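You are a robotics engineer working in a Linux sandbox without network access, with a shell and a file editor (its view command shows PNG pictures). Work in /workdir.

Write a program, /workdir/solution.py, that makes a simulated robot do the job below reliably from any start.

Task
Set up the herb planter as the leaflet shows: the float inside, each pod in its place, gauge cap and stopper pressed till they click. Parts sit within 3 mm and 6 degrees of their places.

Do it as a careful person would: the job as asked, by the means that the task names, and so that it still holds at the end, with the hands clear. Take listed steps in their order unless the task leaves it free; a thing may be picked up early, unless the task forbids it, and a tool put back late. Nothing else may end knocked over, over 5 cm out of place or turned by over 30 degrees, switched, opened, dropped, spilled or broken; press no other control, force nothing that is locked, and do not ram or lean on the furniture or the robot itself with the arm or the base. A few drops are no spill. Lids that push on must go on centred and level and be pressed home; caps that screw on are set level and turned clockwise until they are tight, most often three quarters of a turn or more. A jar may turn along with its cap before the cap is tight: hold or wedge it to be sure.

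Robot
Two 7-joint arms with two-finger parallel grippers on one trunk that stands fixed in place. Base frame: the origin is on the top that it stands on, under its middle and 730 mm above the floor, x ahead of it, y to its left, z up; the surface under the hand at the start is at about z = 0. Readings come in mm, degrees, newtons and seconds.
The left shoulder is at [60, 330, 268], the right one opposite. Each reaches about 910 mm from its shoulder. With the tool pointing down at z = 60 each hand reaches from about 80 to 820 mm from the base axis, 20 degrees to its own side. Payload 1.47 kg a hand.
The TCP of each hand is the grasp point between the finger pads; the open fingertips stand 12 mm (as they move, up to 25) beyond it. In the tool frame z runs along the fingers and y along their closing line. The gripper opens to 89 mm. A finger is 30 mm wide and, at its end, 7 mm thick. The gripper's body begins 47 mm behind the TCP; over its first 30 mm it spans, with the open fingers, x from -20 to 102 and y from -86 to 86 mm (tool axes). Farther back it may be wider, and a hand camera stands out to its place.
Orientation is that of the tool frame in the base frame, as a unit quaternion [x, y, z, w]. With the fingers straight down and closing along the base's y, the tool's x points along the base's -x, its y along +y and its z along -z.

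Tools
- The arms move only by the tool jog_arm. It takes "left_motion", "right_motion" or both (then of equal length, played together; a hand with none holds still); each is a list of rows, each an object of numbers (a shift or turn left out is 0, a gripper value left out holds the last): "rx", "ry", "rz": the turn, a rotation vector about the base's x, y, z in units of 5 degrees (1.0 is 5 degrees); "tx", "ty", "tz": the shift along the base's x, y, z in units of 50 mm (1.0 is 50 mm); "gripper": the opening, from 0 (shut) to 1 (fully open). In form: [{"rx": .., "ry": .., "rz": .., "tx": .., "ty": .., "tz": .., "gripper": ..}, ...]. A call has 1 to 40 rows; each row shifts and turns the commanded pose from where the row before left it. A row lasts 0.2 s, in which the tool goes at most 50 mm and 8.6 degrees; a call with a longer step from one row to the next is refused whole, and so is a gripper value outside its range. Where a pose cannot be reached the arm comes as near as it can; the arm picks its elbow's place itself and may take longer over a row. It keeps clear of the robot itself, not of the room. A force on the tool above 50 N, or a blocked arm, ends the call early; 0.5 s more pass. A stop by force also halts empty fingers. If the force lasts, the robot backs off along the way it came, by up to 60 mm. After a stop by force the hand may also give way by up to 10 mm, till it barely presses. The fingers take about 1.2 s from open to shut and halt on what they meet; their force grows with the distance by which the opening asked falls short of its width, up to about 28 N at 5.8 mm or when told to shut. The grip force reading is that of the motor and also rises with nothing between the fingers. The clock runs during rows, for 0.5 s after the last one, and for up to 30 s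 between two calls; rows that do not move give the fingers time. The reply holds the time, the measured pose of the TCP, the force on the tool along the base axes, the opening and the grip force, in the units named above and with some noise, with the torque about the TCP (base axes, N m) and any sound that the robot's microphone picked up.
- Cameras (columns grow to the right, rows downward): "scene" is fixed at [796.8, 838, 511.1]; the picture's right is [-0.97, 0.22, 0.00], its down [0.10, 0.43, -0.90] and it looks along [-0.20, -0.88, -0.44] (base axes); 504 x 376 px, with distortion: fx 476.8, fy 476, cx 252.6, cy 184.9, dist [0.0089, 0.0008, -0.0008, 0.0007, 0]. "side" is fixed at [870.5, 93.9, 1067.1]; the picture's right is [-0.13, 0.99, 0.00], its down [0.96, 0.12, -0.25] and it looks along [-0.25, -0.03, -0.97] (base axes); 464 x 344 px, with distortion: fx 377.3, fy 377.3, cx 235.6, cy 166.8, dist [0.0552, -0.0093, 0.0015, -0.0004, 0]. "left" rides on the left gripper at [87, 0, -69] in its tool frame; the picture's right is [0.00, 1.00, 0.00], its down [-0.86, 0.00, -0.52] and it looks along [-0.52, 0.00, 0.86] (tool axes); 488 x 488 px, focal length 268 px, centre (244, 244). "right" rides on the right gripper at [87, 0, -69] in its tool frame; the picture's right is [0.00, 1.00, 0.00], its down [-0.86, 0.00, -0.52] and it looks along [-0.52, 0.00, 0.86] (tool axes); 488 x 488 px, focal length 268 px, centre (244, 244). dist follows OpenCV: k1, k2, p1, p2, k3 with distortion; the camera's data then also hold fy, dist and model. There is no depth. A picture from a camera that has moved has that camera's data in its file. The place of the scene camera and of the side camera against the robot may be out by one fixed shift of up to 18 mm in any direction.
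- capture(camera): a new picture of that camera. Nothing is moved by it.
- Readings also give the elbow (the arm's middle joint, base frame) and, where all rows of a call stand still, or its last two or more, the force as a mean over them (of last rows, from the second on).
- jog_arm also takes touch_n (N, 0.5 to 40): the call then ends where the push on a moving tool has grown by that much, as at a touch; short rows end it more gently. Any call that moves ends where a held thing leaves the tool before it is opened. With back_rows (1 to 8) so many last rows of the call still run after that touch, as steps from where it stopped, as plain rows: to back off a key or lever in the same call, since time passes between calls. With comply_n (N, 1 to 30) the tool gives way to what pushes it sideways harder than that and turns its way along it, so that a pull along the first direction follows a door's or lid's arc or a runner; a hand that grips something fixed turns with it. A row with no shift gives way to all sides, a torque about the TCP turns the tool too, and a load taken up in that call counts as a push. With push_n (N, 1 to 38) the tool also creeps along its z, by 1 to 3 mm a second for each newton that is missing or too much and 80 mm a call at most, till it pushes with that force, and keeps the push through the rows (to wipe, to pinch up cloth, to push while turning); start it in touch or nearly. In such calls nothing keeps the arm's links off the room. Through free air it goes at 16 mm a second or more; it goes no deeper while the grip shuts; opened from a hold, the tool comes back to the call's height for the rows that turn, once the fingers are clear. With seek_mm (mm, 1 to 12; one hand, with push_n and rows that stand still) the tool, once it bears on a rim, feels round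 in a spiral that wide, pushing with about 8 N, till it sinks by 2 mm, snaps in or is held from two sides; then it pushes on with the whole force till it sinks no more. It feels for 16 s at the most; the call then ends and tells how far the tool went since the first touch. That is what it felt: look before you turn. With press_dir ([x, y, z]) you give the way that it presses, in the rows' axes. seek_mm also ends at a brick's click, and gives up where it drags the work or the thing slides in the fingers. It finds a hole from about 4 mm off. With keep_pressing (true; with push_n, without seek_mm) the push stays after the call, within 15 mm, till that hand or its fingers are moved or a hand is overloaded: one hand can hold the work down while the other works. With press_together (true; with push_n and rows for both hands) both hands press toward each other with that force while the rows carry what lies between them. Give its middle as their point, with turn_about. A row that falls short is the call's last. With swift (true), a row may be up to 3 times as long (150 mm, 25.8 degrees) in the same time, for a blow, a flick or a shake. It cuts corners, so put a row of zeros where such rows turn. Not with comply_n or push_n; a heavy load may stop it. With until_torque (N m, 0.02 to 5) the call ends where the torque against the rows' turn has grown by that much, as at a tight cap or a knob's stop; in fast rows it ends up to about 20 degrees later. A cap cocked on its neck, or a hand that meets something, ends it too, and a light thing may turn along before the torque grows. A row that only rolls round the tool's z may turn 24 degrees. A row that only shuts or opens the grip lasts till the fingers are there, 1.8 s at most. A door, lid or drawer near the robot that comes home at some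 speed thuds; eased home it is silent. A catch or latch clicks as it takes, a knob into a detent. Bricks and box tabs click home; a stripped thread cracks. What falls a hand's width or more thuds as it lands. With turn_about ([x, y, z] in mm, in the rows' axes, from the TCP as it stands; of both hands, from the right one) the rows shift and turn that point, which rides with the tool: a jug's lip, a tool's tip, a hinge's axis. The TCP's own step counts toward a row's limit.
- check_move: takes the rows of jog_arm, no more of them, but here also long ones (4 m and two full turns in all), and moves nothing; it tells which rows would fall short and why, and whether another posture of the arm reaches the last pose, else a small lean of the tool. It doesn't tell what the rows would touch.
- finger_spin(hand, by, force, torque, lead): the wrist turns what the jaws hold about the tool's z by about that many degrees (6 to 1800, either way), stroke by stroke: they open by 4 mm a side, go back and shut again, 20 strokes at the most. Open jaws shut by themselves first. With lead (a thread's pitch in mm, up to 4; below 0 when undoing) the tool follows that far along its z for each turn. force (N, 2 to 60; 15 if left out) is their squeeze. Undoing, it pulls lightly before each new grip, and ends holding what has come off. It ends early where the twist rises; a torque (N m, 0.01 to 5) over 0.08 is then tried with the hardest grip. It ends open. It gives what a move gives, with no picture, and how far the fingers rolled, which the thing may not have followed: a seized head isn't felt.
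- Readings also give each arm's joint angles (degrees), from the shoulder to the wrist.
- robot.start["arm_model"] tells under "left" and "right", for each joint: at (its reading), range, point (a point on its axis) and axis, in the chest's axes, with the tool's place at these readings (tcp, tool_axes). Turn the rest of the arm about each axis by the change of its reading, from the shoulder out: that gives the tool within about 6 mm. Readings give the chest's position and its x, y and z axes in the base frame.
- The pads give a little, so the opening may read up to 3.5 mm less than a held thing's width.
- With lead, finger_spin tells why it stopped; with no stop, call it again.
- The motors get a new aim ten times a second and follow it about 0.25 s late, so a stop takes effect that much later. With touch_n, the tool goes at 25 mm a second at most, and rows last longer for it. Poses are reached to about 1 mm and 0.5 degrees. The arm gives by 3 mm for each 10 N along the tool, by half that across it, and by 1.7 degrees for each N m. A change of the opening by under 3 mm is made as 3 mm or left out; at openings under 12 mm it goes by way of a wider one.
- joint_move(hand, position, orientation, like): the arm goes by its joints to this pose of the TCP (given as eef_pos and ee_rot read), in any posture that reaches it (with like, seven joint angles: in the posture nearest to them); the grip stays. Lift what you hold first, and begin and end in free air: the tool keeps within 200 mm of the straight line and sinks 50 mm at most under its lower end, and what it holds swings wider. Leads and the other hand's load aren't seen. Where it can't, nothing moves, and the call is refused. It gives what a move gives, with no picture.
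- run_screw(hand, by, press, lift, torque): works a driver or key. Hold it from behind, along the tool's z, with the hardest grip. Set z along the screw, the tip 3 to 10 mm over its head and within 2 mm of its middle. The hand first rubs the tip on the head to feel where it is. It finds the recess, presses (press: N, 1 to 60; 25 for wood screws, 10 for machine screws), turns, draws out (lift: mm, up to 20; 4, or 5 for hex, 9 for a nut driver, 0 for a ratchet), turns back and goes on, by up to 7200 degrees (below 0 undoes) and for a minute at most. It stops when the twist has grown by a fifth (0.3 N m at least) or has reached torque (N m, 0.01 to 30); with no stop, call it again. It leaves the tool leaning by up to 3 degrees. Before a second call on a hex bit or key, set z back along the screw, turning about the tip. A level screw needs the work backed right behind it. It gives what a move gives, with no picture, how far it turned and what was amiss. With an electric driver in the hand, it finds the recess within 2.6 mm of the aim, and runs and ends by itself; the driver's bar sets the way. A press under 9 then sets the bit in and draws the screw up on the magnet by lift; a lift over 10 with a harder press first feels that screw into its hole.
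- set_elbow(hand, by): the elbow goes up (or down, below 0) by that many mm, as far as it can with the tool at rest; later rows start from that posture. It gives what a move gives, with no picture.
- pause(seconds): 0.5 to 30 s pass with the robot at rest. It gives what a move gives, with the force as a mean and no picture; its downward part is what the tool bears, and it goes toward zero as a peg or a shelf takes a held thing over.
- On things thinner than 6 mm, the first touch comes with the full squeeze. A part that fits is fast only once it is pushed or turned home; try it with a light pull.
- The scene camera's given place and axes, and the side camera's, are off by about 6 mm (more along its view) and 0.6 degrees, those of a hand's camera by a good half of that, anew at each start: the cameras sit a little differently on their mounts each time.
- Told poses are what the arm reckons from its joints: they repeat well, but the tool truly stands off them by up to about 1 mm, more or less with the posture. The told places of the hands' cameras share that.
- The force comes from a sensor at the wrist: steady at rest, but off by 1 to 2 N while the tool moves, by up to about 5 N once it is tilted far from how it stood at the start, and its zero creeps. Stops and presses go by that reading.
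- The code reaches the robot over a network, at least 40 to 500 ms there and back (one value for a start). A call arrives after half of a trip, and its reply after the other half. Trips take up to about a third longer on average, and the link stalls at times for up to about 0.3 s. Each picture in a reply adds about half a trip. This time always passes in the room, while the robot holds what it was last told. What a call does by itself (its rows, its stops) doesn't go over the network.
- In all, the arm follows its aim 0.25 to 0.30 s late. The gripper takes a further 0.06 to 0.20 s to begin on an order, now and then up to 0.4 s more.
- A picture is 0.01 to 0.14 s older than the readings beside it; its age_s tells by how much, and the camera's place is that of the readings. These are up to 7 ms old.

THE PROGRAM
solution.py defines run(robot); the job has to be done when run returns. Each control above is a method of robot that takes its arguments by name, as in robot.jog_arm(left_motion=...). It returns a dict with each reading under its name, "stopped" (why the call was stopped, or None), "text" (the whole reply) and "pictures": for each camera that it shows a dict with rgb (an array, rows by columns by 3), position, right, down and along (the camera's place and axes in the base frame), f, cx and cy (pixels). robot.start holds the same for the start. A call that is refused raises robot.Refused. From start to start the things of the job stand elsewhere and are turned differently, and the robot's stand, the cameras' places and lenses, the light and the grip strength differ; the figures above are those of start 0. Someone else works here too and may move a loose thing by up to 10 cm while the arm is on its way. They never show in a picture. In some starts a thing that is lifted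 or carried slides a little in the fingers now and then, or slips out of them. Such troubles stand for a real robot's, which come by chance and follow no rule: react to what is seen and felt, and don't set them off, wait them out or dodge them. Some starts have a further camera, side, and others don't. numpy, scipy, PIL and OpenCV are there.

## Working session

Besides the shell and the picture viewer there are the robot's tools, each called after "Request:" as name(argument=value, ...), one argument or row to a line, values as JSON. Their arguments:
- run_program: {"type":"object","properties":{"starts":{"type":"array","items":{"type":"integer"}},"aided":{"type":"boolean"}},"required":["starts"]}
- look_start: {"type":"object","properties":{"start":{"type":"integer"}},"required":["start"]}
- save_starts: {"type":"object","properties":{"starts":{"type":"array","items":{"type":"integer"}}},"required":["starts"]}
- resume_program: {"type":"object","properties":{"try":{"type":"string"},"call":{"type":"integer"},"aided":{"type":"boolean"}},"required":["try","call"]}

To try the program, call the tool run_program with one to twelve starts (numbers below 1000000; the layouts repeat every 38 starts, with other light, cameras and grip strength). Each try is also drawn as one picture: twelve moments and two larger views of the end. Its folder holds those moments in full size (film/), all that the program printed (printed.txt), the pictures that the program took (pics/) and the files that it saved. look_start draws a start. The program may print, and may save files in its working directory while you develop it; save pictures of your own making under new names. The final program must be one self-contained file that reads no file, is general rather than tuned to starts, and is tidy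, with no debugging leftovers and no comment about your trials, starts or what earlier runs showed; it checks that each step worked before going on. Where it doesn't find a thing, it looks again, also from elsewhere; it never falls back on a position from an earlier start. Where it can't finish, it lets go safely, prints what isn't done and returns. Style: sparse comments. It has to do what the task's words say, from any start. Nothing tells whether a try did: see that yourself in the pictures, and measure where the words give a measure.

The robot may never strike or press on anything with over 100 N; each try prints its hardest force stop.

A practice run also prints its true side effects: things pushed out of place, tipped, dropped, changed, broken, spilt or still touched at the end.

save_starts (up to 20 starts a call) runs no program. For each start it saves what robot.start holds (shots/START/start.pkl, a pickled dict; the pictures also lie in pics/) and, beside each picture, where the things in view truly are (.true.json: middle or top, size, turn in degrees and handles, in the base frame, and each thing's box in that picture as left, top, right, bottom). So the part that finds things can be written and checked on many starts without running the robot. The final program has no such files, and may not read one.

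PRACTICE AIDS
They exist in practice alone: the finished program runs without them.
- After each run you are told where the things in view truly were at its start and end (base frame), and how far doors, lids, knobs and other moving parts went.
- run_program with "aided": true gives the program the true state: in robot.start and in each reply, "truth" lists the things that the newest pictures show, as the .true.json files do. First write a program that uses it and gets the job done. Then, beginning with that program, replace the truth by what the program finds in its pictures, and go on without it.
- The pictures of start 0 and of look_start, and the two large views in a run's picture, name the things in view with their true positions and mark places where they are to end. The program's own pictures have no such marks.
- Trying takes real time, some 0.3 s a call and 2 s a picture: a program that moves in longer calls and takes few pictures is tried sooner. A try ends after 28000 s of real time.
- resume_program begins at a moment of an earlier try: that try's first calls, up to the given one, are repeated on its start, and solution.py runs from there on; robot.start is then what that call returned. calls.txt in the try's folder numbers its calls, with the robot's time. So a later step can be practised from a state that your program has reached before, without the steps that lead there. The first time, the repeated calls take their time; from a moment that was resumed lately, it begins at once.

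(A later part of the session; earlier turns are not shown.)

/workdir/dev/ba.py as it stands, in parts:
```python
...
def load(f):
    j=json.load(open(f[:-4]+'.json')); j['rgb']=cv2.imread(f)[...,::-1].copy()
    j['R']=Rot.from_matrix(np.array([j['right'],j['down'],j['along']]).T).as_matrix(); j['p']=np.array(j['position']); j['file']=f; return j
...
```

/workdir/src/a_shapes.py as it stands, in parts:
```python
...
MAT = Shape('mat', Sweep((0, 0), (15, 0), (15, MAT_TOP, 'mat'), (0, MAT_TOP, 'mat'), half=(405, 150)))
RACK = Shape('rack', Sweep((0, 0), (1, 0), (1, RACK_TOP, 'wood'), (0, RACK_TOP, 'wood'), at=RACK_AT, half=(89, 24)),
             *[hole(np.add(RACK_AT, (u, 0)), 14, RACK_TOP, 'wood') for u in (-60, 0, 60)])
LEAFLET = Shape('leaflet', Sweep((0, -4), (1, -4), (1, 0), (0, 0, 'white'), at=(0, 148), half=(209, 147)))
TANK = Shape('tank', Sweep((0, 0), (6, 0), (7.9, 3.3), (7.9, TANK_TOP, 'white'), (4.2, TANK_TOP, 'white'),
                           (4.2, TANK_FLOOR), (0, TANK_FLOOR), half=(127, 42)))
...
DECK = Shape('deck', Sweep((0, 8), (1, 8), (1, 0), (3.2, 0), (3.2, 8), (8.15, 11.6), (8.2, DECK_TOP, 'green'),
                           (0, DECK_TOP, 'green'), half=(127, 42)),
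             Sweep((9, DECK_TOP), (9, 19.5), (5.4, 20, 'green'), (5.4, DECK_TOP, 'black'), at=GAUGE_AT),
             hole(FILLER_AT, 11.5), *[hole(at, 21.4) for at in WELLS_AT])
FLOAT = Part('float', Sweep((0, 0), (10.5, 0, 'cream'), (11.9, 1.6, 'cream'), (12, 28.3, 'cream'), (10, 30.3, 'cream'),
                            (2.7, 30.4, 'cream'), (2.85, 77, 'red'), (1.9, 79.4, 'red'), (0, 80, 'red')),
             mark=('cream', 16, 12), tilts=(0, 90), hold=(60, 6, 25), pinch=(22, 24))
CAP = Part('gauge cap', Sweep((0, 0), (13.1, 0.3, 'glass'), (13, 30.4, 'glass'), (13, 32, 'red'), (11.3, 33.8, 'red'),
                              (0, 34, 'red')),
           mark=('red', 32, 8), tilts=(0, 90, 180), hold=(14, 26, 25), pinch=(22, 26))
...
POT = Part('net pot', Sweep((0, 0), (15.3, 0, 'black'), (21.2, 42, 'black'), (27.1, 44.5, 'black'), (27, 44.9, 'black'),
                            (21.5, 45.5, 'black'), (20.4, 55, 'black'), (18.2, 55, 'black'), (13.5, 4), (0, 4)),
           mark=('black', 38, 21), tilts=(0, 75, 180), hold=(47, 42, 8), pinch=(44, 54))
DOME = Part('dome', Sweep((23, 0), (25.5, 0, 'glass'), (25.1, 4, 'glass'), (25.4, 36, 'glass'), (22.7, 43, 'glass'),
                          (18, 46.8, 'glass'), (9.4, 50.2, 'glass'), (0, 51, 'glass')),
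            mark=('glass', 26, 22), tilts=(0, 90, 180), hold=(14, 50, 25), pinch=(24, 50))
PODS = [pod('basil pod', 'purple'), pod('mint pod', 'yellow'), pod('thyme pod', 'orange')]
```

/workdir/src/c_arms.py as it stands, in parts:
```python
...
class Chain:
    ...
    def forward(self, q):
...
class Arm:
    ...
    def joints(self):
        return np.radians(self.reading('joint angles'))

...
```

```bash
cd /workdir && cat src/c_arms.py src/d_scene.py
```

```text
# ---------------------------------------------------------------- the arms

OPEN, ELBOW_STRAIGHT = 89, 0.85


class Setback(Exception):
    """A step went wrong in a way that a fresh look and another try may mend."""


def heading(v):
    return np.degrees(np.arctan2(v[..., 1], v[..., 0]))


def wrap(degrees):
    return (degrees + 180) % 360 - 180


def attitude(yaw, lean=0):
    """Fingers down and the camera on the side toward yaw; a lean points the fingers toward that side."""
    return turn(EZ * yaw) @ turn(EY * -lean) @ turn(EX * 180)


class Chain:
    """An arm's kinematics, for many postures at once, in radians."""

    def __init__(self, model, chest):
        self.zero, self.range = np.radians(model['at']), np.radians(model['range'])
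        self.points, self.axes = chest.apply(model['point']), unit(np.array(model['axis'])) @ chest.R.T
        self.tool = chest @ Pose(model['tcp'], Rotation.from_matrix(np.array(model['tool_axes']).T).as_matrix())
        self.skews = np.array([np.cross(ALL, axis) for axis in self.axes])

    def forward(self, q):
        d = (q - self.zero)[..., None, None]
        turns = ALL + np.sin(d) * self.skews + (1 - np.cos(d)) * (self.skews @ self.skews)
        R, shift, points, axes = np.tile(ALL, (len(q), 1, 1)), 0, [], []
        for k in range(7):
            points.append(R @ self.points[k] + shift)
            axes.append(R @ self.axes[k])
            R = R @ turns[:, k]
            shift = points[-1] - R @ self.points[k]
        return R @ self.tool.p + shift, R @ self.tool.R, np.stack(points, 1), np.stack(axes, 1)

    def inverse(self, poses, q, rounds):
        """The postures nearest to q for these poses, and which of them are sound."""
        p, R = np.array([pose.p for pose in poses]), np.array([pose.R for pose in poses])
        for _ in range(rounds):
            p0, R0, points, axes = self.forward(q)
            miss = np.c_[(p - p0) / 300, Rotation.from_matrix(R @ R0.transpose(0, 2, 1)).as_rotvec()]
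            J = np.concatenate([np.cross(axes, p0[:, None] - points) / 300, axes], 2)
            step = (J @ np.linalg.solve(J.transpose(0, 2, 1) @ J + 1e-4 * np.eye(6), miss[..., None]))[..., 0]
            q = q + step * np.minimum(1, 0.3 / (abs(step).max(1, keepdims=True) + 1e-9))
        free = ((q > self.range[:, 0] + 0.08) & (q < self.range[:, 1] - 0.08)).all(1)
        return q, free & (np.linalg.norm(miss, axis=1) < 3e-3) & (q[:, 3] > ELBOW_STRAIGHT)


class Arm:
    def __init__(self, robot, readings, side):
        self.robot, self.readings, self.side = robot, readings, side
        self.mirror = 1 if side == 'right' else -1
        chest = Pose(readings['chest position'], Rotation.from_matrix(np.array(readings['chest axes']).T).as_matrix())
        self.chain, self.camera = Chain(readings['arm_model'][side], chest), Camera()
        self.shoulder = self.chain.points[0]

    def reading(self, name):
        return np.array(self.readings[f'{self.side}_{name}'], float)

    @property
    def pose(self):
        return Pose(self.reading('eef_pos'), Rotation.from_quat(self.reading('ee_rot')).as_matrix())

    @property
    def joints(self):
        return np.radians(self.reading('joint angles'))

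    @property
    def width(self):
        return float(self.reading('gripper_width'))

    def twist(self, pose):
        """How far the camera's side is turned from pointing away from the shoulder."""
        return wrap(heading(pose.R[:, 1]) + 90 - heading(pose.p - self.shoulder))

    def postures(self, poses):
        seeds = [(self.mirror * np.radians(heading(pose.p - self.shoulder)), 0.5, 0, 1.4, 0, 1.2,
                  -self.mirror * np.radians(self.twist(pose))) for pose in poses]
        return self.chain.inverse(poses, np.array(seeds), 30)

    def leg(self, start, end, pace=1.0):
        """The poses of a straight move, one for each row; the wrist turns the way that keeps it off its stop."""
        spin = self.twist(end) - self.twist(start) + heading(end.p - self.shoulder) - heading(start.p - self.shoulder)
        rest = turn_of(turn(EZ * -spin) @ end.R @ start.R.T)
        length = max(np.linalg.norm(end.p - start.p) / 45, (abs(spin) + np.linalg.norm(rest)) / 8) / pace
        n = int(np.ceil(length + 0.01))
        return [Pose(start.p + (end.p - start.p) * t, turn(EZ * spin * t) @ turn(rest * t) @ start.R)
                for t in np.arange(1, n + 1) / n]

    def track(self, q, stops):
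        """The postures along straight moves through the stops, or None where the arm could not follow."""
        postures = [q[None]]
        for start, end in zip(stops, stops[1:]):
            for pose in self.leg(start, end):
                q, sound = self.chain.inverse([pose], postures[-1], 4)
                if not sound[0]:
                    return None
                postures.append(q)
        return np.vstack(postures)

    def jog(self, rows, **options):
        self.readings.update(self.robot.jog_arm(**{self.side + '_motion': rows}, **options))
        return self.readings['stopped']

    def rows(self, stops, pace):
        rows, last = [], self.pose
        for stop in stops:
            for pose in self.leg(last, stop, pace):
                step = np.r_[(pose.p - last.p) / 50, turn_of(pose.R @ last.R.T) / 5]
                rows.append(dict(zip(('tx', 'ty', 'tz', 'rx', 'ry', 'rz'), step.tolist())))
                last = pose
            rows.append({'tz': 0.0})
        return rows

    def move(self, *stops, pace=1.0, width=None):
        for _ in range(3):
            rows = self.rows(stops, pace) + [{'tz': 0.0}]
            if width is not None:
                rows[0]['gripper'] = width / OPEN
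            for k in range(0, len(rows), 40):
                if self.jog(rows[k:k + 40]):
                    raise Setback(f'the {self.side} arm {self.readings["stopped"]}')
            stops = stops[-1:]
            if np.linalg.norm(self.pose.p - stops[0].p) < 2:
                return
        raise Setback(f'the {self.side} arm fell short')

    def feel(self, stop, force, pace=0.1):
        """Moves toward a pose until something is touched, and tells whether it was."""
        return bool(self.jog(self.rows([stop], pace)[:40], touch_n=force))

    def grip(self, width):
        self.jog([{'gripper': float(np.clip(width / OPEN, 0, 1))}])
        self.jog([{'tz': 0.0}])

    def repose(self, pose):
        """Goes to a pose in free air by the joints, ending in the plainest posture."""
        q = np.degrees(self.postures([pose])[0][0])
        self.readings.update(self.robot.joint_move(hand=self.side, position=pose.p.tolist(), like=q.tolist(),
                                                   orientation=Rotation.from_matrix(pose.R).as_quat().tolist()))

    def look(self):
        data = self.robot.capture(camera=self.side)['pictures'][self.side]
        return Picture(data, self.camera, self.pose, self.width)


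# ---------------------------------------------------------------- finding things

CELL = 3
AREA = grid(np.arange(220, 821, CELL), np.arange(-600, 601, CELL), [0])[:, :, 0]
FAIR, SURE = 0.3, 0.6
FLAT = (8, 8, 0.2, 0.01, 0.01, 4)


def balance(camera, pictures):
    """Takes a camera's colour cast from the mat, which fills much of its pictures."""
    chroma = np.vstack([p.chroma[:280:4, ::4][p.light[:280:4, ::4] > 4] for p in pictures]) - MAT_CHROMA
    for spread in np.geomspace(0.05, 0.02, 20):
        weight = np.exp(-0.5 * ((chroma - camera.cast) ** 2).sum(1) / spread ** 2) + 1e-12
        camera.cast = weight @ chroma / weight.sum()


def find_slab(shape, colour, pictures, foot, cut, top, others=()):
    """Finds a flat thing by its colour at height top and its section at height cut, either way round."""
    like = colour_at(pictures, colour, AREA + EZ * (foot + top), others)[0][::2, ::2].astype('f4')
    side = np.arange(-(shape.size // 6) - 4, shape.size // 6 + 5) * 2 * CELL
    best = (-1,)
    for yaw in range(0, 360, 5):
        distance = shape.distance(flat(0, 0, 0, yaw).local(grid(side, side, [cut])[:, :, 0]))
        inside, around = distance < 0, (distance > 3) & (distance < 22)
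        score = cv2.filter2D(like, -1, inside / inside.sum() - around / around.sum(), borderType=cv2.BORDER_CONSTANT)
        best = max(best, (score.max(), *AREA[::2, ::2].reshape(-1, 3)[score.argmax(), :2], yaw))
    _, x, y, yaw = best
    return [fit(Thing(shape, flat(x, y, foot, yaw + flip)), pictures, FLAT, others, reaches=(12, 7, 4, 2))
            for flip in (0, 180)]


def find_leaflet(pictures):
    page = Pose((0, 0, 2), turn(EX * 62))
    probes = (('white', 1, grid(np.linspace(-200, 200, 9), [6], [0])),
              ('white', 1, grid([-200, -180], [30, 60, 90], [0])),
              ('green', 1, grid([16, 42, 89, 136, 185], [21, 72], [0])),
              ('white', -1, grid(np.linspace(-200, 200, 7), [-16], [0])),
              ('white', -1, grid([-222, 222], [20, 60, 100], [0])))
    places = grid(np.arange(230, 450, 7), np.arange(-300, 301, 10), [0]).reshape(-1, 1, 3)
    best = (-9,)
    for yaw in range(55, 126, 5):
        pose = flat(0, 0, 0, yaw) @ page
        score = sum(sign * colour_at(pictures, colour, places + pose.apply(X.reshape(-1, 3)))[0].mean(1)
                    for colour, sign, X in probes)
        best = max(best, (score.max(), *places[score.argmax(), 0], yaw))
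    return fit(Thing(LEAFLET, flat(*best[1:]) @ page), pictures, FLAT, reaches=(12, 7, 4, 2))


def read_leaflet(leaflet, pictures):
    """The pods in the order, from the gauge's end, of the leaflet's view from above."""
    ring = disc(10, 1.5)
    ring = ring[np.linalg.norm(ring, axis=1) > 6]
    match = np.zeros((3, 3))
    for picture, (k, x) in itertools.product(pictures, enumerate((65, 112.5, 160))):
        X = leaflet.pose.apply(ring + (x, 46, 0))
        chroma = sample(picture.chroma, picture.project(X[picture.shows(X)])) - picture.camera.cast
        hues = np.array([HUES[pod.mark[0]][0] for pod in PODS])
        match[k] += ramp(np.linalg.norm(chroma, axis=1), 0.1, 0.3) @ ramp(
            abs(wrap(heading(chroma)[:, None] - hues)), 30, 10)
    order = max(itertools.permutations(range(3)), key=lambda order: match[range(3), order].sum())
    return [PODS[k] for k in order] if match[range(3), order].min() > 5 else None


def best_views(thing, pictures, others, count):
    """The pictures that show most of a thing, and largest."""
    X = thing.cloud[::7]

    def worth(picture):
        return picture.shows(X, others).mean() ** 2 / np.linalg.norm(picture.pose.p - thing.middle)

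    ranked = sorted(((worth(picture), k) for k, picture in enumerate(pictures)), reverse=True)[:count]
    return [pictures[k] for value, k in ranked if value > 0.4 * ranked[0][0]]


def resting(part, place, ground, tilt, yaw):
    """The part at rest with its mark over a place and its top tipped toward yaw."""
    R = turn(EZ * yaw) @ turn(EY * tilt)
    p = place - R[:, 2] * part.mark[1]
    return Thing(part, Pose((p[0], p[1], ground - (part.cloud @ R[2]).min()), R))


class Scene:
    """What is known of the things on the table."""

    def __init__(self):
        self.mat = self.rack = self.leaflet = self.tank = self.deck = self.pod_order = None
        self.loose, self.fitted = [], []

    @property
    def things(self):
        return [t for t in (self.rack, self.leaflet, self.tank, self.deck, *self.fitted, *self.loose) if t]

    def around(self, thing):
        return [t for t in self.things if t is not thing]

    def ground(self, X):
        """The height of the surface on which something at these places would rest."""
        z = np.zeros(X.shape[:-1])
        for thing, top in ((self.mat, MAT_TOP), (self.rack, RACK_TOP), (self.tank, TANK_FLOOR), (self.deck, DECK_TOP)):
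            if thing:
                Y = thing.pose.local(X * (1, 1, 0) + EZ * thing.pose.p[2]) * (1, 1, 0) + EZ * (top - 1)
                z[thing.shape.distance(Y) < 0] = thing.pose.p[2] + top
        return z

    def find_mat(self, pictures):
        def wood(mat):
            X = mat.pose.apply(grid(np.linspace(-85, 85, 12), [-20, 20], [RACK_TOP]) + (*RACK_AT, 0))
            return colour_at(pictures, 'wood', X)[0].mean()

        self.mat = max(find_slab(MAT, 'mat', pictures, 0, 4, MAT_TOP), key=wood)
        self.rack = Thing(RACK, self.mat.pose)

    def find_tank(self, pictures):
        def ring(tank):
            return slide(Thing(RING, tank.pose), pictures, disc(4, 1), [tank], creases=True).quality

        self.tank = max(find_slab(TANK, 'white', pictures, MAT_TOP, 2, TANK_TOP, [self.leaflet]), key=ring)

    def find_deck(self, pictures):
        decks = find_slab(DECK, 'green', pictures, MAT_TOP, DECK_TOP - 1, DECK_TOP, [self.leaflet, self.tank])
        self.deck = max(decks, key=lambda deck: deck.quality)

    def settle(self, thing, pictures, others):
        """Fits a part as resting squarely, and also as propped on something; the first is preferred."""
        square = fit(thing, pictures, (4, 4, 0.1, 0.1, 0.1, 10 if 40 < thing.tilt < 140 else 0), others)
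        grounds = self.ground(square.cloud)
        if grounds.min() == grounds.max() and square.quality > SURE:
            return square
        propped = fit(square, pictures, (4, 4, 3, 8, 8, 8), others, reaches=(8, 6, 4, 2))
        X = propped.cloud
        rests = -2 < (X[:, 2] - self.ground(X + unit(propped.middle - X) * 3)).min() < 3
        return propped if rests and propped.quality > square.quality + 0.04 else square

    def guesses(self, part, pictures, count, others):
        """Resting poses of the part at the places where its colour stands out."""
        colour, _, radius = part.mark
        ground = self.ground(AREA)
        for tilt in part.tilts:
            X = AREA + EZ * (ground + resting(part, EZ * 0, 0, tilt, 0).pose.apply(EZ * part.mark[1])[2])[..., None]
            like = colour_at(pictures, colour, X, [self.leaflet])[0]
            score = np.subtract(*[cv2.GaussianBlur(like, (0, 0), k * radius / CELL) for k in (0.5, 1.2)])
            peaks = np.argwhere((score == cv2.dilate(score, np.ones((9, 9), 'u1'))) & (score > 0.04))
            peaks = [(i, j) for i, j in sorted(peaks, key=lambda ij: -score[tuple(ij)])
                     if all(other.distance(X[i, j]) > radius * 0.6 for other in others)]
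            for i, j in peaks[:count]:
                yield [resting(part, X[i, j], ground[i, j], tilt, yaw)
                       for yaw in (range(0, 360, 20) if 0 < tilt < 180 else [0])]

    def search(self, part, pictures, count):
        """Looks for parts of this kind that aren't known yet, and notes at most count of them."""
        others, found = self.things, []
        for guesses in self.guesses(part, pictures, count + 3, others):
            views = best_views(guesses[0], pictures, others, 4)
            rough = [slide(guess, views[:3], disc(9, 1.5), others) for guess in guesses]
            for guess in sorted(rough, key=lambda t: -t.quality)[:2]:
                if guess.quality > 0.3 * FAIR:
                    found.append(self.settle(guess, views, others))
        for thing in sorted(found, key=lambda t: 0.08 * t.tilt / 180 - t.quality):
            if count and thing.quality > FAIR and all(t.distance(thing.cloud).min() > -5 and
                                                      t.distance(thing.middle) > 5 for t in self.loose):
                self.loose.append(thing)
                count -= 1
        return found
```

```bash
cd /workdir && cat dev/off.py dev/x.py dev/e5.py dev/e6.py tmp/d1.py dev/show.py dev/mont.py; ls runs; cat tmp/tab.py
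```

```text
import sys,pickle,json,glob,time,os
sys.path.insert(0,'/workdir/dev')
for f in sorted(glob.glob('/workdir/src/[a-z]_*.py')): exec(compile(open(f).read(),f,'exec'))
from mont import mont
np.set_printoptions(precision=2,suppress=True,linewidth=170)
NOM=Pose([87,0,-69],np.array([[0,1,0],[-.8557,0,-.5175],[-.5175,0,.8557]]).T)
def mk(d,cam,width=None):
    told=Pose(d['position'],Rotation.from_matrix(np.array([d['right'],d['down'],d['along']]).T).as_matrix())
    p=Picture(d,cam,d.get('tool') or told@NOM.inverse,d['width'] if width is None else width); p.rgb=d['rgb']; p.tag=d.get('tag'); p.hand=d.get('hand'); return p
def pngpic(f,cam,width=89):
    d=json.load(open(f[:-4]+'.json')); d['rgb']=cv2.imread(f)[...,::-1].copy(); return mk(d,cam,width)
SH={'float':FLOAT,'deck':DECK,'net pot':POT,'purple':PODS[0],'yellow':PODS[1],'orange':PODS[2],'dome':DOME,'gauge':CAP,'stopper':STOPPER,'tank':TANK,'mat':MAT}
def true_things(truth):
    o=[]
    for t in truth:
        for k,s in SH.items():
            if k in t['name']:
                th=Thing(s,flat(*t['centre'][:2],t['foot_top_z'][0],t['yaw'])); th.t=t; o.append(th)
    return o
def dataset(s,run='007'):
    d=pickle.load(open(glob.glob(f'/workdir/runs/{run}_start{s}/data.pkl')[0],'rb')); cams={'left':Camera(),'right':Camera()}
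    return [mk(p,cams[p['hand']]) for p in d['pics']],cams,true_things(d['truth']),d
def draw(thing,pic,others=(),size=300,pad=1.25,gam=.7,more=()):
    c=pic.project(thing.middle); r=thing.shape.size*pic.f/pic.pose.local(thing.middle)[2]*pad; k=size/2/r
    M=np.array([[k,0,size/2-k*c[0]],[0,k,size/2-k*c[1]]])
    im=cv2.warpAffine(pic.rgb[...,::-1],M,(size,size),flags=cv2.INTER_CUBIC); im=(255*(im/255)**gam).astype('u1')
    for th in (thing,*more):
        o=Outline(th,pic,others)
        for uv,cr in zip(o.uv,o.crease):
            q=(uv*k+M[:,2])*16; cv2.circle(im,(int(q[0]),int(q[1])),14,(255,255,0) if cr else (0,255,0),-1,cv2.LINE_AA,4)
    cv2.putText(im,'%s %.2f'%(thing.shape.name,thing.quality),(2,12),0,.45,(0,0,255),1)
    return im
def logset(run,cams=None):
    L=pickle.load(open(f'/workdir/runs/{run}/log.pkl','rb')); cams=cams or {'left':Camera(),'right':Camera()}; P=[]
    for d in L:
        d=dict(d); d['tool']=Pose(*d['tool']); p=mk(d,cams[d['hand']]); p.truth=d.get('truth'); P.append(p)
    return P,cams

import pickle,re
np.set_printoptions(precision=1,suppress=True,linewidth=200)
LOG=[]
def setup(robot):
    rd=dict(robot.start)
    if 'arm_model' not in rd: rd['arm_model']=pickle.load(open('/workdir/shots/18/start.pkl','rb'))['arm_model']
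    return Arm(robot,rd,'left'),Arm(robot,rd,'right')
def say(a,tag):
    t=a.readings['text']; s=[l for l in t.split('\n') if re.search('heard|seek|sank|went',l)]
    print('%-12s t%.0f'%(tag,a.readings['t']),a.pose.p,'F',a.reading('wrist_force'),'w%.1f g%.0f'%(a.width,a.reading('gripper_force')),(a.readings['stopped'] or '')[:60],s or '')
def cap(a,tag):
    r=a.robot.capture(camera=a.side); p=r['pictures'][a.side]; p.update(hand=a.side,tag=tag,width=a.width,tool=(a.pose.p,a.pose.R),truth=r.get('truth')); LOG.append(p)
    pickle.dump(LOG,open('log.pkl','wb'))
    return Picture(p,a.camera,a.pose,a.width)
def tru(truth,n): return [t for t in truth if n in t['name']]
def tpose(t): return flat(*t['centre'][:2],t['foot_top_z'][0],t['yaw'])
def up(p,z): return Pose((*p.p[:2],z),p.R)
def over(a,g,z=190,width=None): a.move(up(a.pose,z),up(g,z),width=width)
def pick(a,pose,tipz,dia,yaw=None,lean=0,tag='',z=190):
    if yaw is None: yaw=heading(pose.p-a.shoulder)
    R=attitude(yaw,lean); g=Pose(pose.apply((0,0,tipz))-R[:,2]*fingertip(dia),R)
    over(a,g,z,width=min(89,dia+20)); a.move(g.shifted(EZ*25)); a.move(g,pace=.2); a.grip(0); say(a,'grip '+tag)
    held=a.pose.inverse@pose; cap(a,'grip '+tag); a.move(a.pose.shifted(EZ*15),pace=.2); return held
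def target(held,pose,yaw):
    g=pose@held.inverse; return g.turned(turn(EZ*(yaw-heading(g.R[:,1])-90)),pose.p)
def lower(a,g,tag,z=190,force=4,above=25):
    over(a,g,z); cap(a,'over '+tag); a.move(g.shifted(EZ*above)); cap(a,'above '+tag); a.feel(g.shifted(-EZ*6),force); say(a,'touch '+tag); print('   off',a.pose.p-g.p)
def leave(a,dia,tag):
    a.grip(min(89,dia+16)); a.move(a.pose.shifted(EZ*45),pace=.3); cap(a,'left '+tag)
def press(a,top,yaw,tag):
    R=attitude(yaw); g=Pose(top-R[:,2]*fingertip(0),R); a.move(g.shifted(EZ*30),width=0); a.move(g.shifted(EZ*12)); a.feel(g.shifted(-EZ*3),3); say(a,'meet '+tag); print('   off',a.pose.p-g.p)
    for f in (8,8,8,8,8):
        a.feel(a.pose.shifted(-EZ*8),f,pace=.02); say(a,'press '+tag)
        if abs(a.reading('wrist_force')[2])>38: break
    a.move(a.pose.shifted(EZ*25),pace=.3); a.feel(g.shifted(-EZ*5),3); say(a,'again '+tag); print('   off',a.pose.p-g.p); a.move(a.pose.shifted(EZ*40),pace=.3); cap(a,'pressed '+tag)
def park(a): 
    p=Pose((400,-430*a.mirror,260),attitude(0)); a.move(up(a.pose,220),p,width=89)
def orbit(a,c,tag,dist=200):
    for yaw,lean in ((-85,10),(0,15),(85,10)):
        R=attitude(yaw+heading(c-a.shoulder),lean); p=c-R@np.array([-.35,0,.937])*dist-R@np.array([87,0,-69.])
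        over(a,Pose(p,R),max(p[2],180),width=89); cap(a,tag)
def press(a,top,yaw,tag):
    R=attitude(yaw); g=Pose(top-R[:,2]*fingertip(0),R); a.move(g.shifted(EZ*30),width=0); a.move(g.shifted(EZ*12)); a.feel(g.shifted(-EZ*3),3); say(a,'meet '+tag); z0=a.pose.p[2]; print('   off',a.pose.p-g.p)
    for f in (10,16,22,30,38):
        a.jog([{'tz':0.}]*8,push_n=f,press_dir=unit(-EZ-0.4*unit((g.p-a.shoulder)*[1,1,0])).tolist()); say(a,'push%d '%f+tag)
        if 'heard' in a.readings['text']: print([k for k in a.readings if 'left' not in k and 'right' not in k],a.readings.get('heard')); break
    a.move(a.pose.shifted(EZ*15),pace=.3); a.feel(g.shifted(-EZ*5),3); say(a,'again '+tag); print('   off',a.pose.p-g.p); a.move(a.pose.shifted(EZ*40),pace=.3); cap(a,'pressed '+tag)
def run(robot):
    L,R=setup(robot); L0=L; T=pickle.load(open('/workdir/tmp/T.pkl','rb'))[18]
    seat=flat(495.7,-24.7,60,90); TOP=12
    L.move(up(L.pose,170)); park(L); L=R
    c=np.array([654,2,21.]); pics=[]
    for yaw in (-60,10):
        Rr=attitude(yaw,10); over(L,Pose(c-Rr[:,2]*110,Rr),170,width=89); L.move(Pose(c-Rr[:,2]*110,Rr)); pics.append(cap(L,'cap'))
    H=[]
    for y in range(0,360,15):
        Rc=turn(EZ*y)@turn(EY*90); t=slide(Thing(CAP,Pose(c-Rc[:,2]*17,Rc)),pics,disc(6,1.5)); H.append(t)
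    H.sort(key=lambda t:-t.quality); t=fit(H[0],pics,[3,3,1,1,1,8]); print('cap',t.middle,t.pose.axis*100,t.quality)
    yaw=heading(-t.pose.axis); print('foot toward',yaw)
    # re-lay
    ya=min((yaw,yaw+180),key=lambda y:abs(L.twist(Pose(c,attitude(y))))); Rr=attitude(ya); g=Pose(np.r_[t.middle[:2],11+fingertip(25)],Rr)
    over(L,g,170,width=46); L.move(g.shifted(EZ*25)); L.move(g,pace=.2); L.grip(0); say(L,'grip cap'); cap(L,'grip lying cap'); held=L.pose.inverse@t.pose
    L.move(L.pose.shifted(EZ*15),pace=.2); Rc=turn(EZ*(-45+180))@turn(EY*90); lie=Pose(np.array([640,-190,21.])-Rc[:,2]*17,Rc)
    want=10; g=L.pose.turned(turn(EZ*(want-yaw)),t.middle); g=Pose(np.r_[660,-260,11+fingertip(25)],g.R); lie=g@held
    print(L.postures([g])); lower(L,g,'lay',z=170,above=12); leave(L,26,'lay')
    pics=[]; c=lie.apply((0,0,17))
    for yaw in (-30,50):
        Rr=attitude(yaw,10); over(R,Pose(c-Rr[:,2]*110,Rr),170,width=89); R.move(Pose(c-Rr[:,2]*110,Rr)); pics.append(cap(R,'cap'))
    t=fit(slide(Thing(CAP,lie),pics,disc(10,1.5)),pics,[3,3,1,1,1,8]); print('cap',t.middle,c,t.pose.axis*100,t.quality)
    yaw=heading(-t.pose.axis); Rr=attitude(yaw,52); corner=t.pose.apply((0,0,20)); corner[2]=10.5
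    g=Pose(corner-Rr@np.array([-15,0,fingertip(25)]),Rr); print('q',R.postures([g]))
    over(R,g,170,width=46); R.move(g.shifted(EZ*25)); R.move(g,pace=.2); R.grip(0); say(R,'grip cap'); cap(R,'grip tilted cap'); held=R.pose.inverse@t.pose
    R.move(R.pose.shifted(EZ*15),pace=.2); stand=Pose((620,-260,8),swing(t.pose.axis,EZ)@t.pose.R); g=target(held,stand,90); print('q',R.postures([g]),R.track(R.joints,[R.pose,up(R.pose,150),up(g,150),g]) is not None)
    lower(R,g,'stand',z=150,above=12); R.grip(44); R.move(R.pose.shifted(EZ*50),pace=.3); cap(R,'stood')
    held=pick(R,flat(620,-260,8),14,25,tag='cap')
    lower(R,target(held,seat@Pose((*GAUGE_AT,TOP)),0),'cap',above=30); cap(R,'on cap'); leave(R,26,'cap')
    press(R,seat.apply((*GAUGE_AT,TOP+34)),0,'cap')
    orbit(R,seat.apply((-80,0,10)),'clicked')

    for k,(t,at) in enumerate(zip(tru(T,'net pot'),WELLS_AT)):
        held=pick(R,tpose(t),47,42,tag='pot',z=200)
        lower(R,target(held,seat@Pose((*at,TOP-42)),90),'pot',z=200,above=50); leave(R,42,'pot')
    orbit(R,seat.apply((20,0,10)),'pots'); park(R); L=L0
    for n,at in zip(('purple','yellow','orange'),WELLS_AT):
        held=pick(L,tpose(tru(T,n)[0]),55,33,tag='pod',z=200)
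        lower(L,target(held,seat@Pose((*at,TOP-42+3)),-90),'pod',z=200,above=60); leave(L,33,'pod')
    orbit(L,seat.apply((20,0,10)),'pods')
    for t,at in zip(tru(T,'dome')[:2],WELLS_AT):
        held=pick(L,tpose(t),15,49,tag='dome',z=200)
        lower(L,target(held,seat@Pose((*at,TOP+3)),-90),'dome',z=200,above=42); leave(L,49,'dome')
    orbit(L,seat.apply((20,0,10)),'domes'); park(L)
def run(robot):
    L,R=setup(robot); T=robot.start['truth']; tank=tpose(tru(T,'tank')[0])
    for a in (L,R):
        a.move(up(a.pose,340)); a.repose(Pose((400,-430*a.mirror,340),attitude(0,15)))
    for a in (L,R):
        ys=[-a.mirror*y for y in (440,260,80)]
        for x,y in [(380,y) for y in ys]+[(590,y) for y in ys[::-1]]:
            a.move(Pose((x,y,270),attitude(0,15))); cap(a,'survey')
        park(a)
    for a in (L,R):
        for u,tw,dist in ((0,-80,300),(-110,-40,150),(0,20,290),(110,70,150),(0,140,250)):
            c=tank.apply((u,0,50)); Rr=attitude(heading(c-a.shoulder)+tw*a.mirror,10); p=c-Rr@np.array([-.36,0,.93])*dist-Rr@np.array([87,0,-69.])
            over(a,Pose(p,Rr),max(p[2],180)); a.move(Pose(p,Rr)); cap(a,'calib')
        for t in T:
            c=np.array(t['centre'])
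            if t['size'][0]<100 and (c[1]>0)==(a is L) and (t['tilt'] or np.random.rand()<.4):
                Rr=attitude(heading(c-a.shoulder)+np.random.uniform(-50,50),15 if c[0]>600 else 0); p=Pose(c-Rr[:,2]*20+EZ*100,Rr)
                if a.postures([p])[1][0] and c[0]>400: over(a,p,150,width=t['size'][0]+20); a.move(p); cap(a,'close')
        park(a)
    pickle.dump(T,open('truth.pkl','wb'))
exec(open('dev/off.py').read())
def err(t,T):
    g=min([x for x in T if x.shape is t.shape],key=lambda x:np.linalg.norm(np.array(x.t['centre'])-t.middle))
    return g,t.middle-np.array(g.t['centre'])
I=[];I2=[]
for s in map(int,sys.argv[1:]):
    if s<38: P,cams,T,d=dataset(s); truth=d['truth']
    else:
        run=os.path.basename(glob.glob(f'runs/01[23]_start{s}')[0]); P,cams=logset(run); truth=pickle.load(open(f'runs/{run}/truth.pkl','rb')); T=true_things(truth)
    S=[p for p in P if p.tag=='survey']; C=[p for p in P if p.tag in('survey','calib')]; t0=time.time()
    for h,c in cams.items(): balance(c,[p for p in S if p.hand==h])
    sc=Scene(); sc.find_mat(S); t1=time.time(); sc.leaflet=find_leaflet(S); t2=time.time(); sc.find_tank(S); sc.find_deck(S); t3=time.time()
    for h,c in cams.items(): calibrate(c,[p for p in C if p.hand==h],[sc.tank,sc.deck],sc.things)
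    lt=[t for t in truth if 'leaflet' in t['name']][0]; o=read_leaflet(sc.leaflet,C); t4=time.time()
    sc.mat=fit(sc.mat,S,FLAT); sc.rack=Thing(RACK,sc.mat.pose)
    if 0: print('==',s,'cast',*[c.cast for c in cams.values()],'leaflet %.2f'%sc.leaflet.quality,flat(*lt['centre'][:2],0,lt['yaw']).local(sc.leaflet.pose.p),o and [p.name[:4] for p in o],'times',np.diff([t0,t1,t2,t3,t4]).round(1))
    print(s,*['%s %.2f %s %.1f'%(t.shape.name,t.quality,err(t,T)[1][:2].round(1),wrap(heading(t.pose.R[:,0])-err(t,T)[0].t['yaw'])) for t in (sc.mat,sc.tank,sc.deck)])
    out=[]
    for part,n in ((STOPPER,1),(PODS[0],1),(PODS[1],1),(PODS[2],1),(FLOAT,1),(POT,3),(CAP,1),(DOME,3)):
        F=sc.search(part,C,n); got=[t for t in sc.loose if t.shape is part]
        wrong=[t.quality for t in F if np.linalg.norm(err(t,T)[1])>45]; W=[t for t in F if t.quality in wrong]
        if W and max(wrong)>.25: w=max(W,key=lambda t:t.quality); I.append(draw(w,best_views(w,C,[],1)[0],size=240))
        for t in got:
            if t.quality<.42: I2.append(draw(t,best_views(t,C,sc.around(t),1)[0],size=240))
        out.append('%s[%s|%.2f]'%(part.name[:4],' '.join('%.2f'%t.quality+('' if np.linalg.norm(err(t,T)[1])<2.5 and abs(t.tilt-err(t,T)[0].t['tilt'])<4 else '!%s t%.0f/%.0f'%(err(t,T)[1].round(),t.tilt,err(t,T)[0].t['tilt'])) for t in got)+' MISSING'*(len(got)<n),max(wrong+[0])))
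    print('  ',*out,'%.0fs'%(time.time()-t4))
mont((I+I2)[:32],'tmp/a.png',8); print(len(I),len(I2))
import sys,pickle,cv2,numpy as np
sys.path.insert(0,'/workdir/dev')
from mont import mont
L=pickle.load(open(sys.argv[1]+'/log.pkl','rb'))
if len(sys.argv)==2: print([(i,p['tag']) for i,p in enumerate(L)]); sys.exit()
ims=[]
for i in map(int,sys.argv[3:]):
    im=L[i]['rgb'][...,::-1].copy(); cv2.putText(im,'%d %s'%(i,L[i]['tag']),(4,16),0,.55,(0,255,0),1); ims.append(im)
mont(ims,'/workdir/tmp/a.png',int(sys.argv[2]))
import sys,cv2,numpy as np,os
def mont(files,out,nc=3,sc=1.0,crop=None):
    t=[]
    for f in files:
        im=cv2.imread(f) if isinstance(f,str) else f
        if crop: im=im[crop[1]:crop[3],crop[0]:crop[2]]
        im=cv2.resize(im,None,fx=sc,fy=sc,interpolation=cv2.INTER_CUBIC if sc>1 else cv2.INTER_AREA)
        if isinstance(f,str): cv2.putText(im,os.path.basename(f)[:-4],(4,16),0,0.5,(0,255,0),1)
        t.append(im)
    H=max(i.shape[0] for i in t);W=max(i.shape[1] for i in t)
    t=[cv2.copyMakeBorder(i,0,H-i.shape[0],0,W-i.shape[1],0) for i in t]
    while len(t)%nc: t.append(t[0]*0)
    cv2.imwrite(out,np.vstack([np.hstack(t[i:i+nc]) for i in range(0,len(t),nc)]))
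if __name__=='__main__':
    mont(sys.argv[4:],sys.argv[1],int(sys.argv[2]),float(sys.argv[3]))
003_start5
004_start0
005_start0
006_start18
007_start11
007_start16
007_start5
007_start8
008_start18
009_start18
010_start18
011_start18
012_start121
012_start136
012_start145
012_start150
012_start165
012_start178
import json,glob,collections,pickle
T={}
for s in range(38):
    d={}
    for f in glob.glob(f'shots/{s}/pics/*.true.json'):
        for t in json.load(open(f))['things']:
            d[(t['name'],tuple(t['centre']))]=t
    T[s]=list(d.values())
names=sorted({t['name'] for s in T for t in T[s]})
print(names)
for n in names:
    if 'pot' in n and 'net' in n or 'dome' in n or 'pod' in n: continue
    print(n)
    for s in T:
        for t in T[s]:
            if t['name']==n: print('  ',s,[int(x) for x in t['centre']],[int(x) for x in t['size']],int(t['yaw']),t['tilt'],{k:v for k,v in t.items() if k not in('name','centre','size','yaw','tilt','box','foot_top_z')} or '')
pickle.dump(T,open('tmp/T.pkl','wb'))
```

View /workdir/start0/pics/000_side.png

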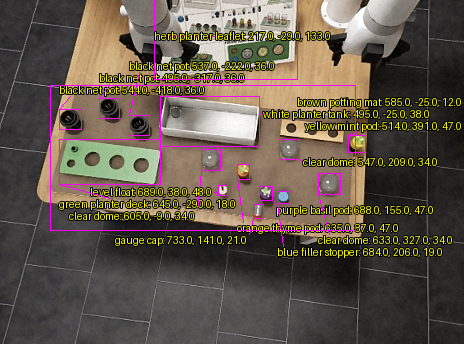

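View /workdir/start0/pics/000_scene.png

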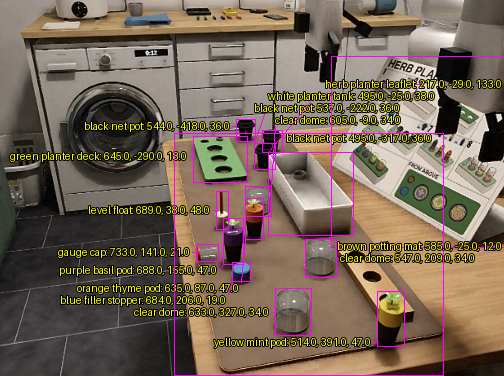

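View /workdir/tmp/map.png

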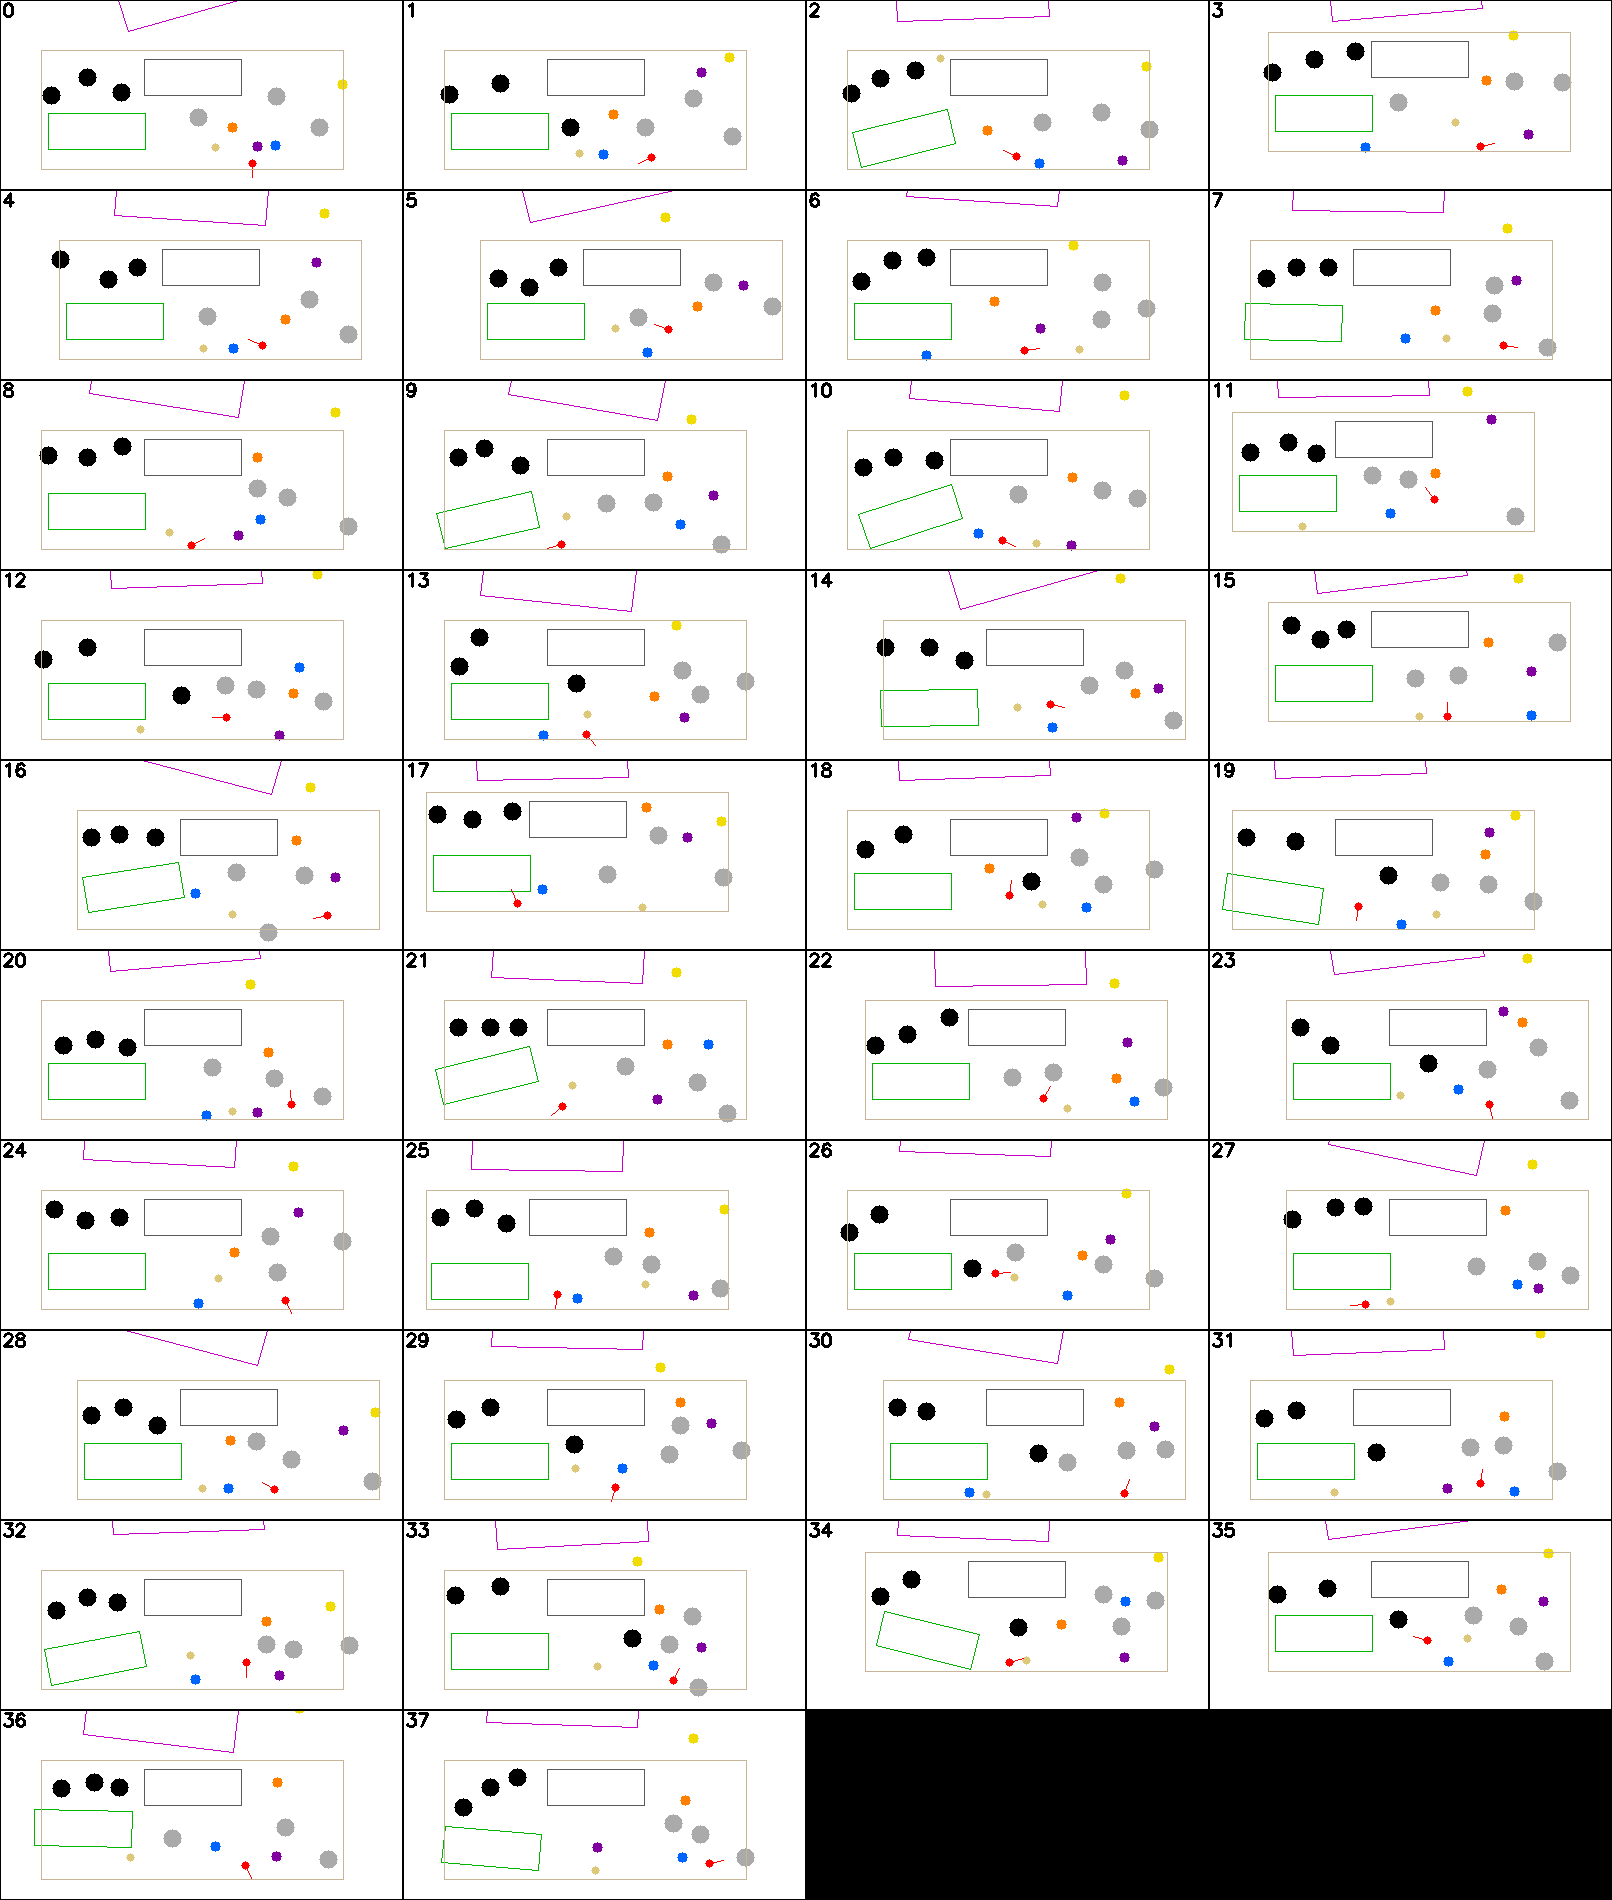

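```bash
cd /workdir && df -h . | tail -1 && du -sh runs && ls runs/011_start18 runs/011_start18/pics | head -30 && head -12 runs/011_start18/calls.txt | cut -c1-220 && cat tmp/j1.py && cat > tmp/k3.py <<'E'
exec(open('dev/off.py').read())
rd=pickle.load(open('shots/18/start.pkl','rb'))
print([k for k in rd]); print(rd['arm_model']['right']['range'])
a=Arm(None,rd,'right'); p,R,pts,ax=a.chain.forward(a.joints[None]); print(pts[0],ax[0],p)
for s in (TANK,DECK,LEAFLET,RACK,MAT,POT,DOME,CAP,FLOAT,PODS[0]): print(s.name,len(s.cloud))
T=pickle.load(open('tmp/T.pkl','rb')); print([t for t in T[5] if 'leaf' in t['name'] or 'yellow' in t['name']])
E
python tmp/k3.py
```

```text
/dev/vda        252G  2.1G   80G   3% /
520M	runs
runs/011_start18:
calls.txt
film
film.png
log.pkl
pics
printed.txt
solution.py

runs/011_start18/pics:
132_left.json
132_left.png
138_right.json
138_right.png
141_right.json
141_right.png
148_right.json
148_right.png
151_right.json
151_right.png
153_right.json
153_right.png
159_right.json
159_right.png
162_right.json
162_right.png
166_right.json
166_right.png
172_right.json
172_right.png
1 3.1 s joint_move
2 6.3 s joint_move
3 9.9 s jog_arm
4 10.0 s capture
5 13.8 s jog_arm
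6 13.8 s capture
7 17.7 s jog_arm
8 17.8 s capture
9 24.4 s jog_arm
10 24.4 s capture
11 28.3 s jog_arm
12 28.3 s capture
exec(open('dev/off.py').read())
st=pickle.load(open('shots/0/start.pkl','rb')); a=Arm(None,dict(st),'right')
for s in (178,165,121):
    L=pickle.load(open(f'runs/012_start{s}/log.pkl','rb')); cur=Pose((400,-430,340),attitude(0,15)); q=a.postures([cur])[0][0]; print(s); prev='survey'
    for i,p in enumerate(L):
        if p['hand']!='right': continue
        g=Pose(*p['tool']); stops=[cur,g]
        if p['tag']=='calib' and prev=='survey': stops=[cur,Pose((*cur.p[:2],220),cur.R),Pose((400,-430,260),attitude(0)),g]
        r=a.track(q,stops); prev=p['tag']
        if r is None: print('lost'); q=a.postures([g])[0][0]
        else: q=r[-1]
        cur=g; print(i,p['tag'],g.p.round(),np.degrees(q).round(),[t['centre'][:2] for t in p['truth'] if 'leaflet' in t['name']])
['stopped', 'text', 't', 'left_eef_pos', 'left_ee_rot', 'left_wrist_force', 'left_ft_torque', 'left_gripper_width', 'left_gripper_force', 'left_joint angles', 'left_elbow', 'right_eef_pos', 'right_ee_rot', 'right_wrist_force', 'right_ft_torque', 'right_gripper_width', 'right_gripper_force', 'right_joint angles', 'right_elbow', 'chest position', 'chest axes', 'pictures', 'arm_model']
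[[-175.0, 175.0], [-116.0, 118.0], [-175.0, 175.0], [-3.0, 181.0], [-175.0, 175.0], [-95.0, 178.0], [-175.0, 175.0]]
[[  59.93 -330.21  268.  ]
 [  59.93 -330.21  268.  ]
 [   4.65 -391.81  549.14]
 [  44.68 -361.07  563.68]
 [ 320.54 -144.2   577.23]
 [ 320.54 -144.2   577.23]
 [ 379.79  -96.63  480.11]] [[ 0.    0.    1.  ]
 [-0.74  0.67  0.  ]
 [-0.19 -0.21  0.96]
 [-0.62  0.78  0.05]
 [ 0.77  0.62 -0.18]
 [-0.63  0.78 -0.  ]
 [ 0.   -0.   -1.  ]] [[379.84 -96.87 330.31]]
tank 3268
deck 1556
leaflet 1613
rack 663
mat 4888
net pot 488
dome 328
gauge cap 140
float 192
basil pod 304
[{'name': 'yellow mint pod', 'centre': [357.0, 169.0, 16.0], 'size': [33.0, 33.0, 78.0], 'yaw': 119.0, 'tilt': 83, 'foot_top_z': [-8.0, 40.0], 'box': [146, 104, 178, 175]}, {'name': 'herb planter leaflet', 'centre': [229.0, -22.0, 133.0], 'size': [420.0, 193.0, 265.0], 'yaw': 103.0, 'tilt': 0, 'foot_top_z': [0.0, 265.0], 'box': [0, 0, 187, 115]}]
```

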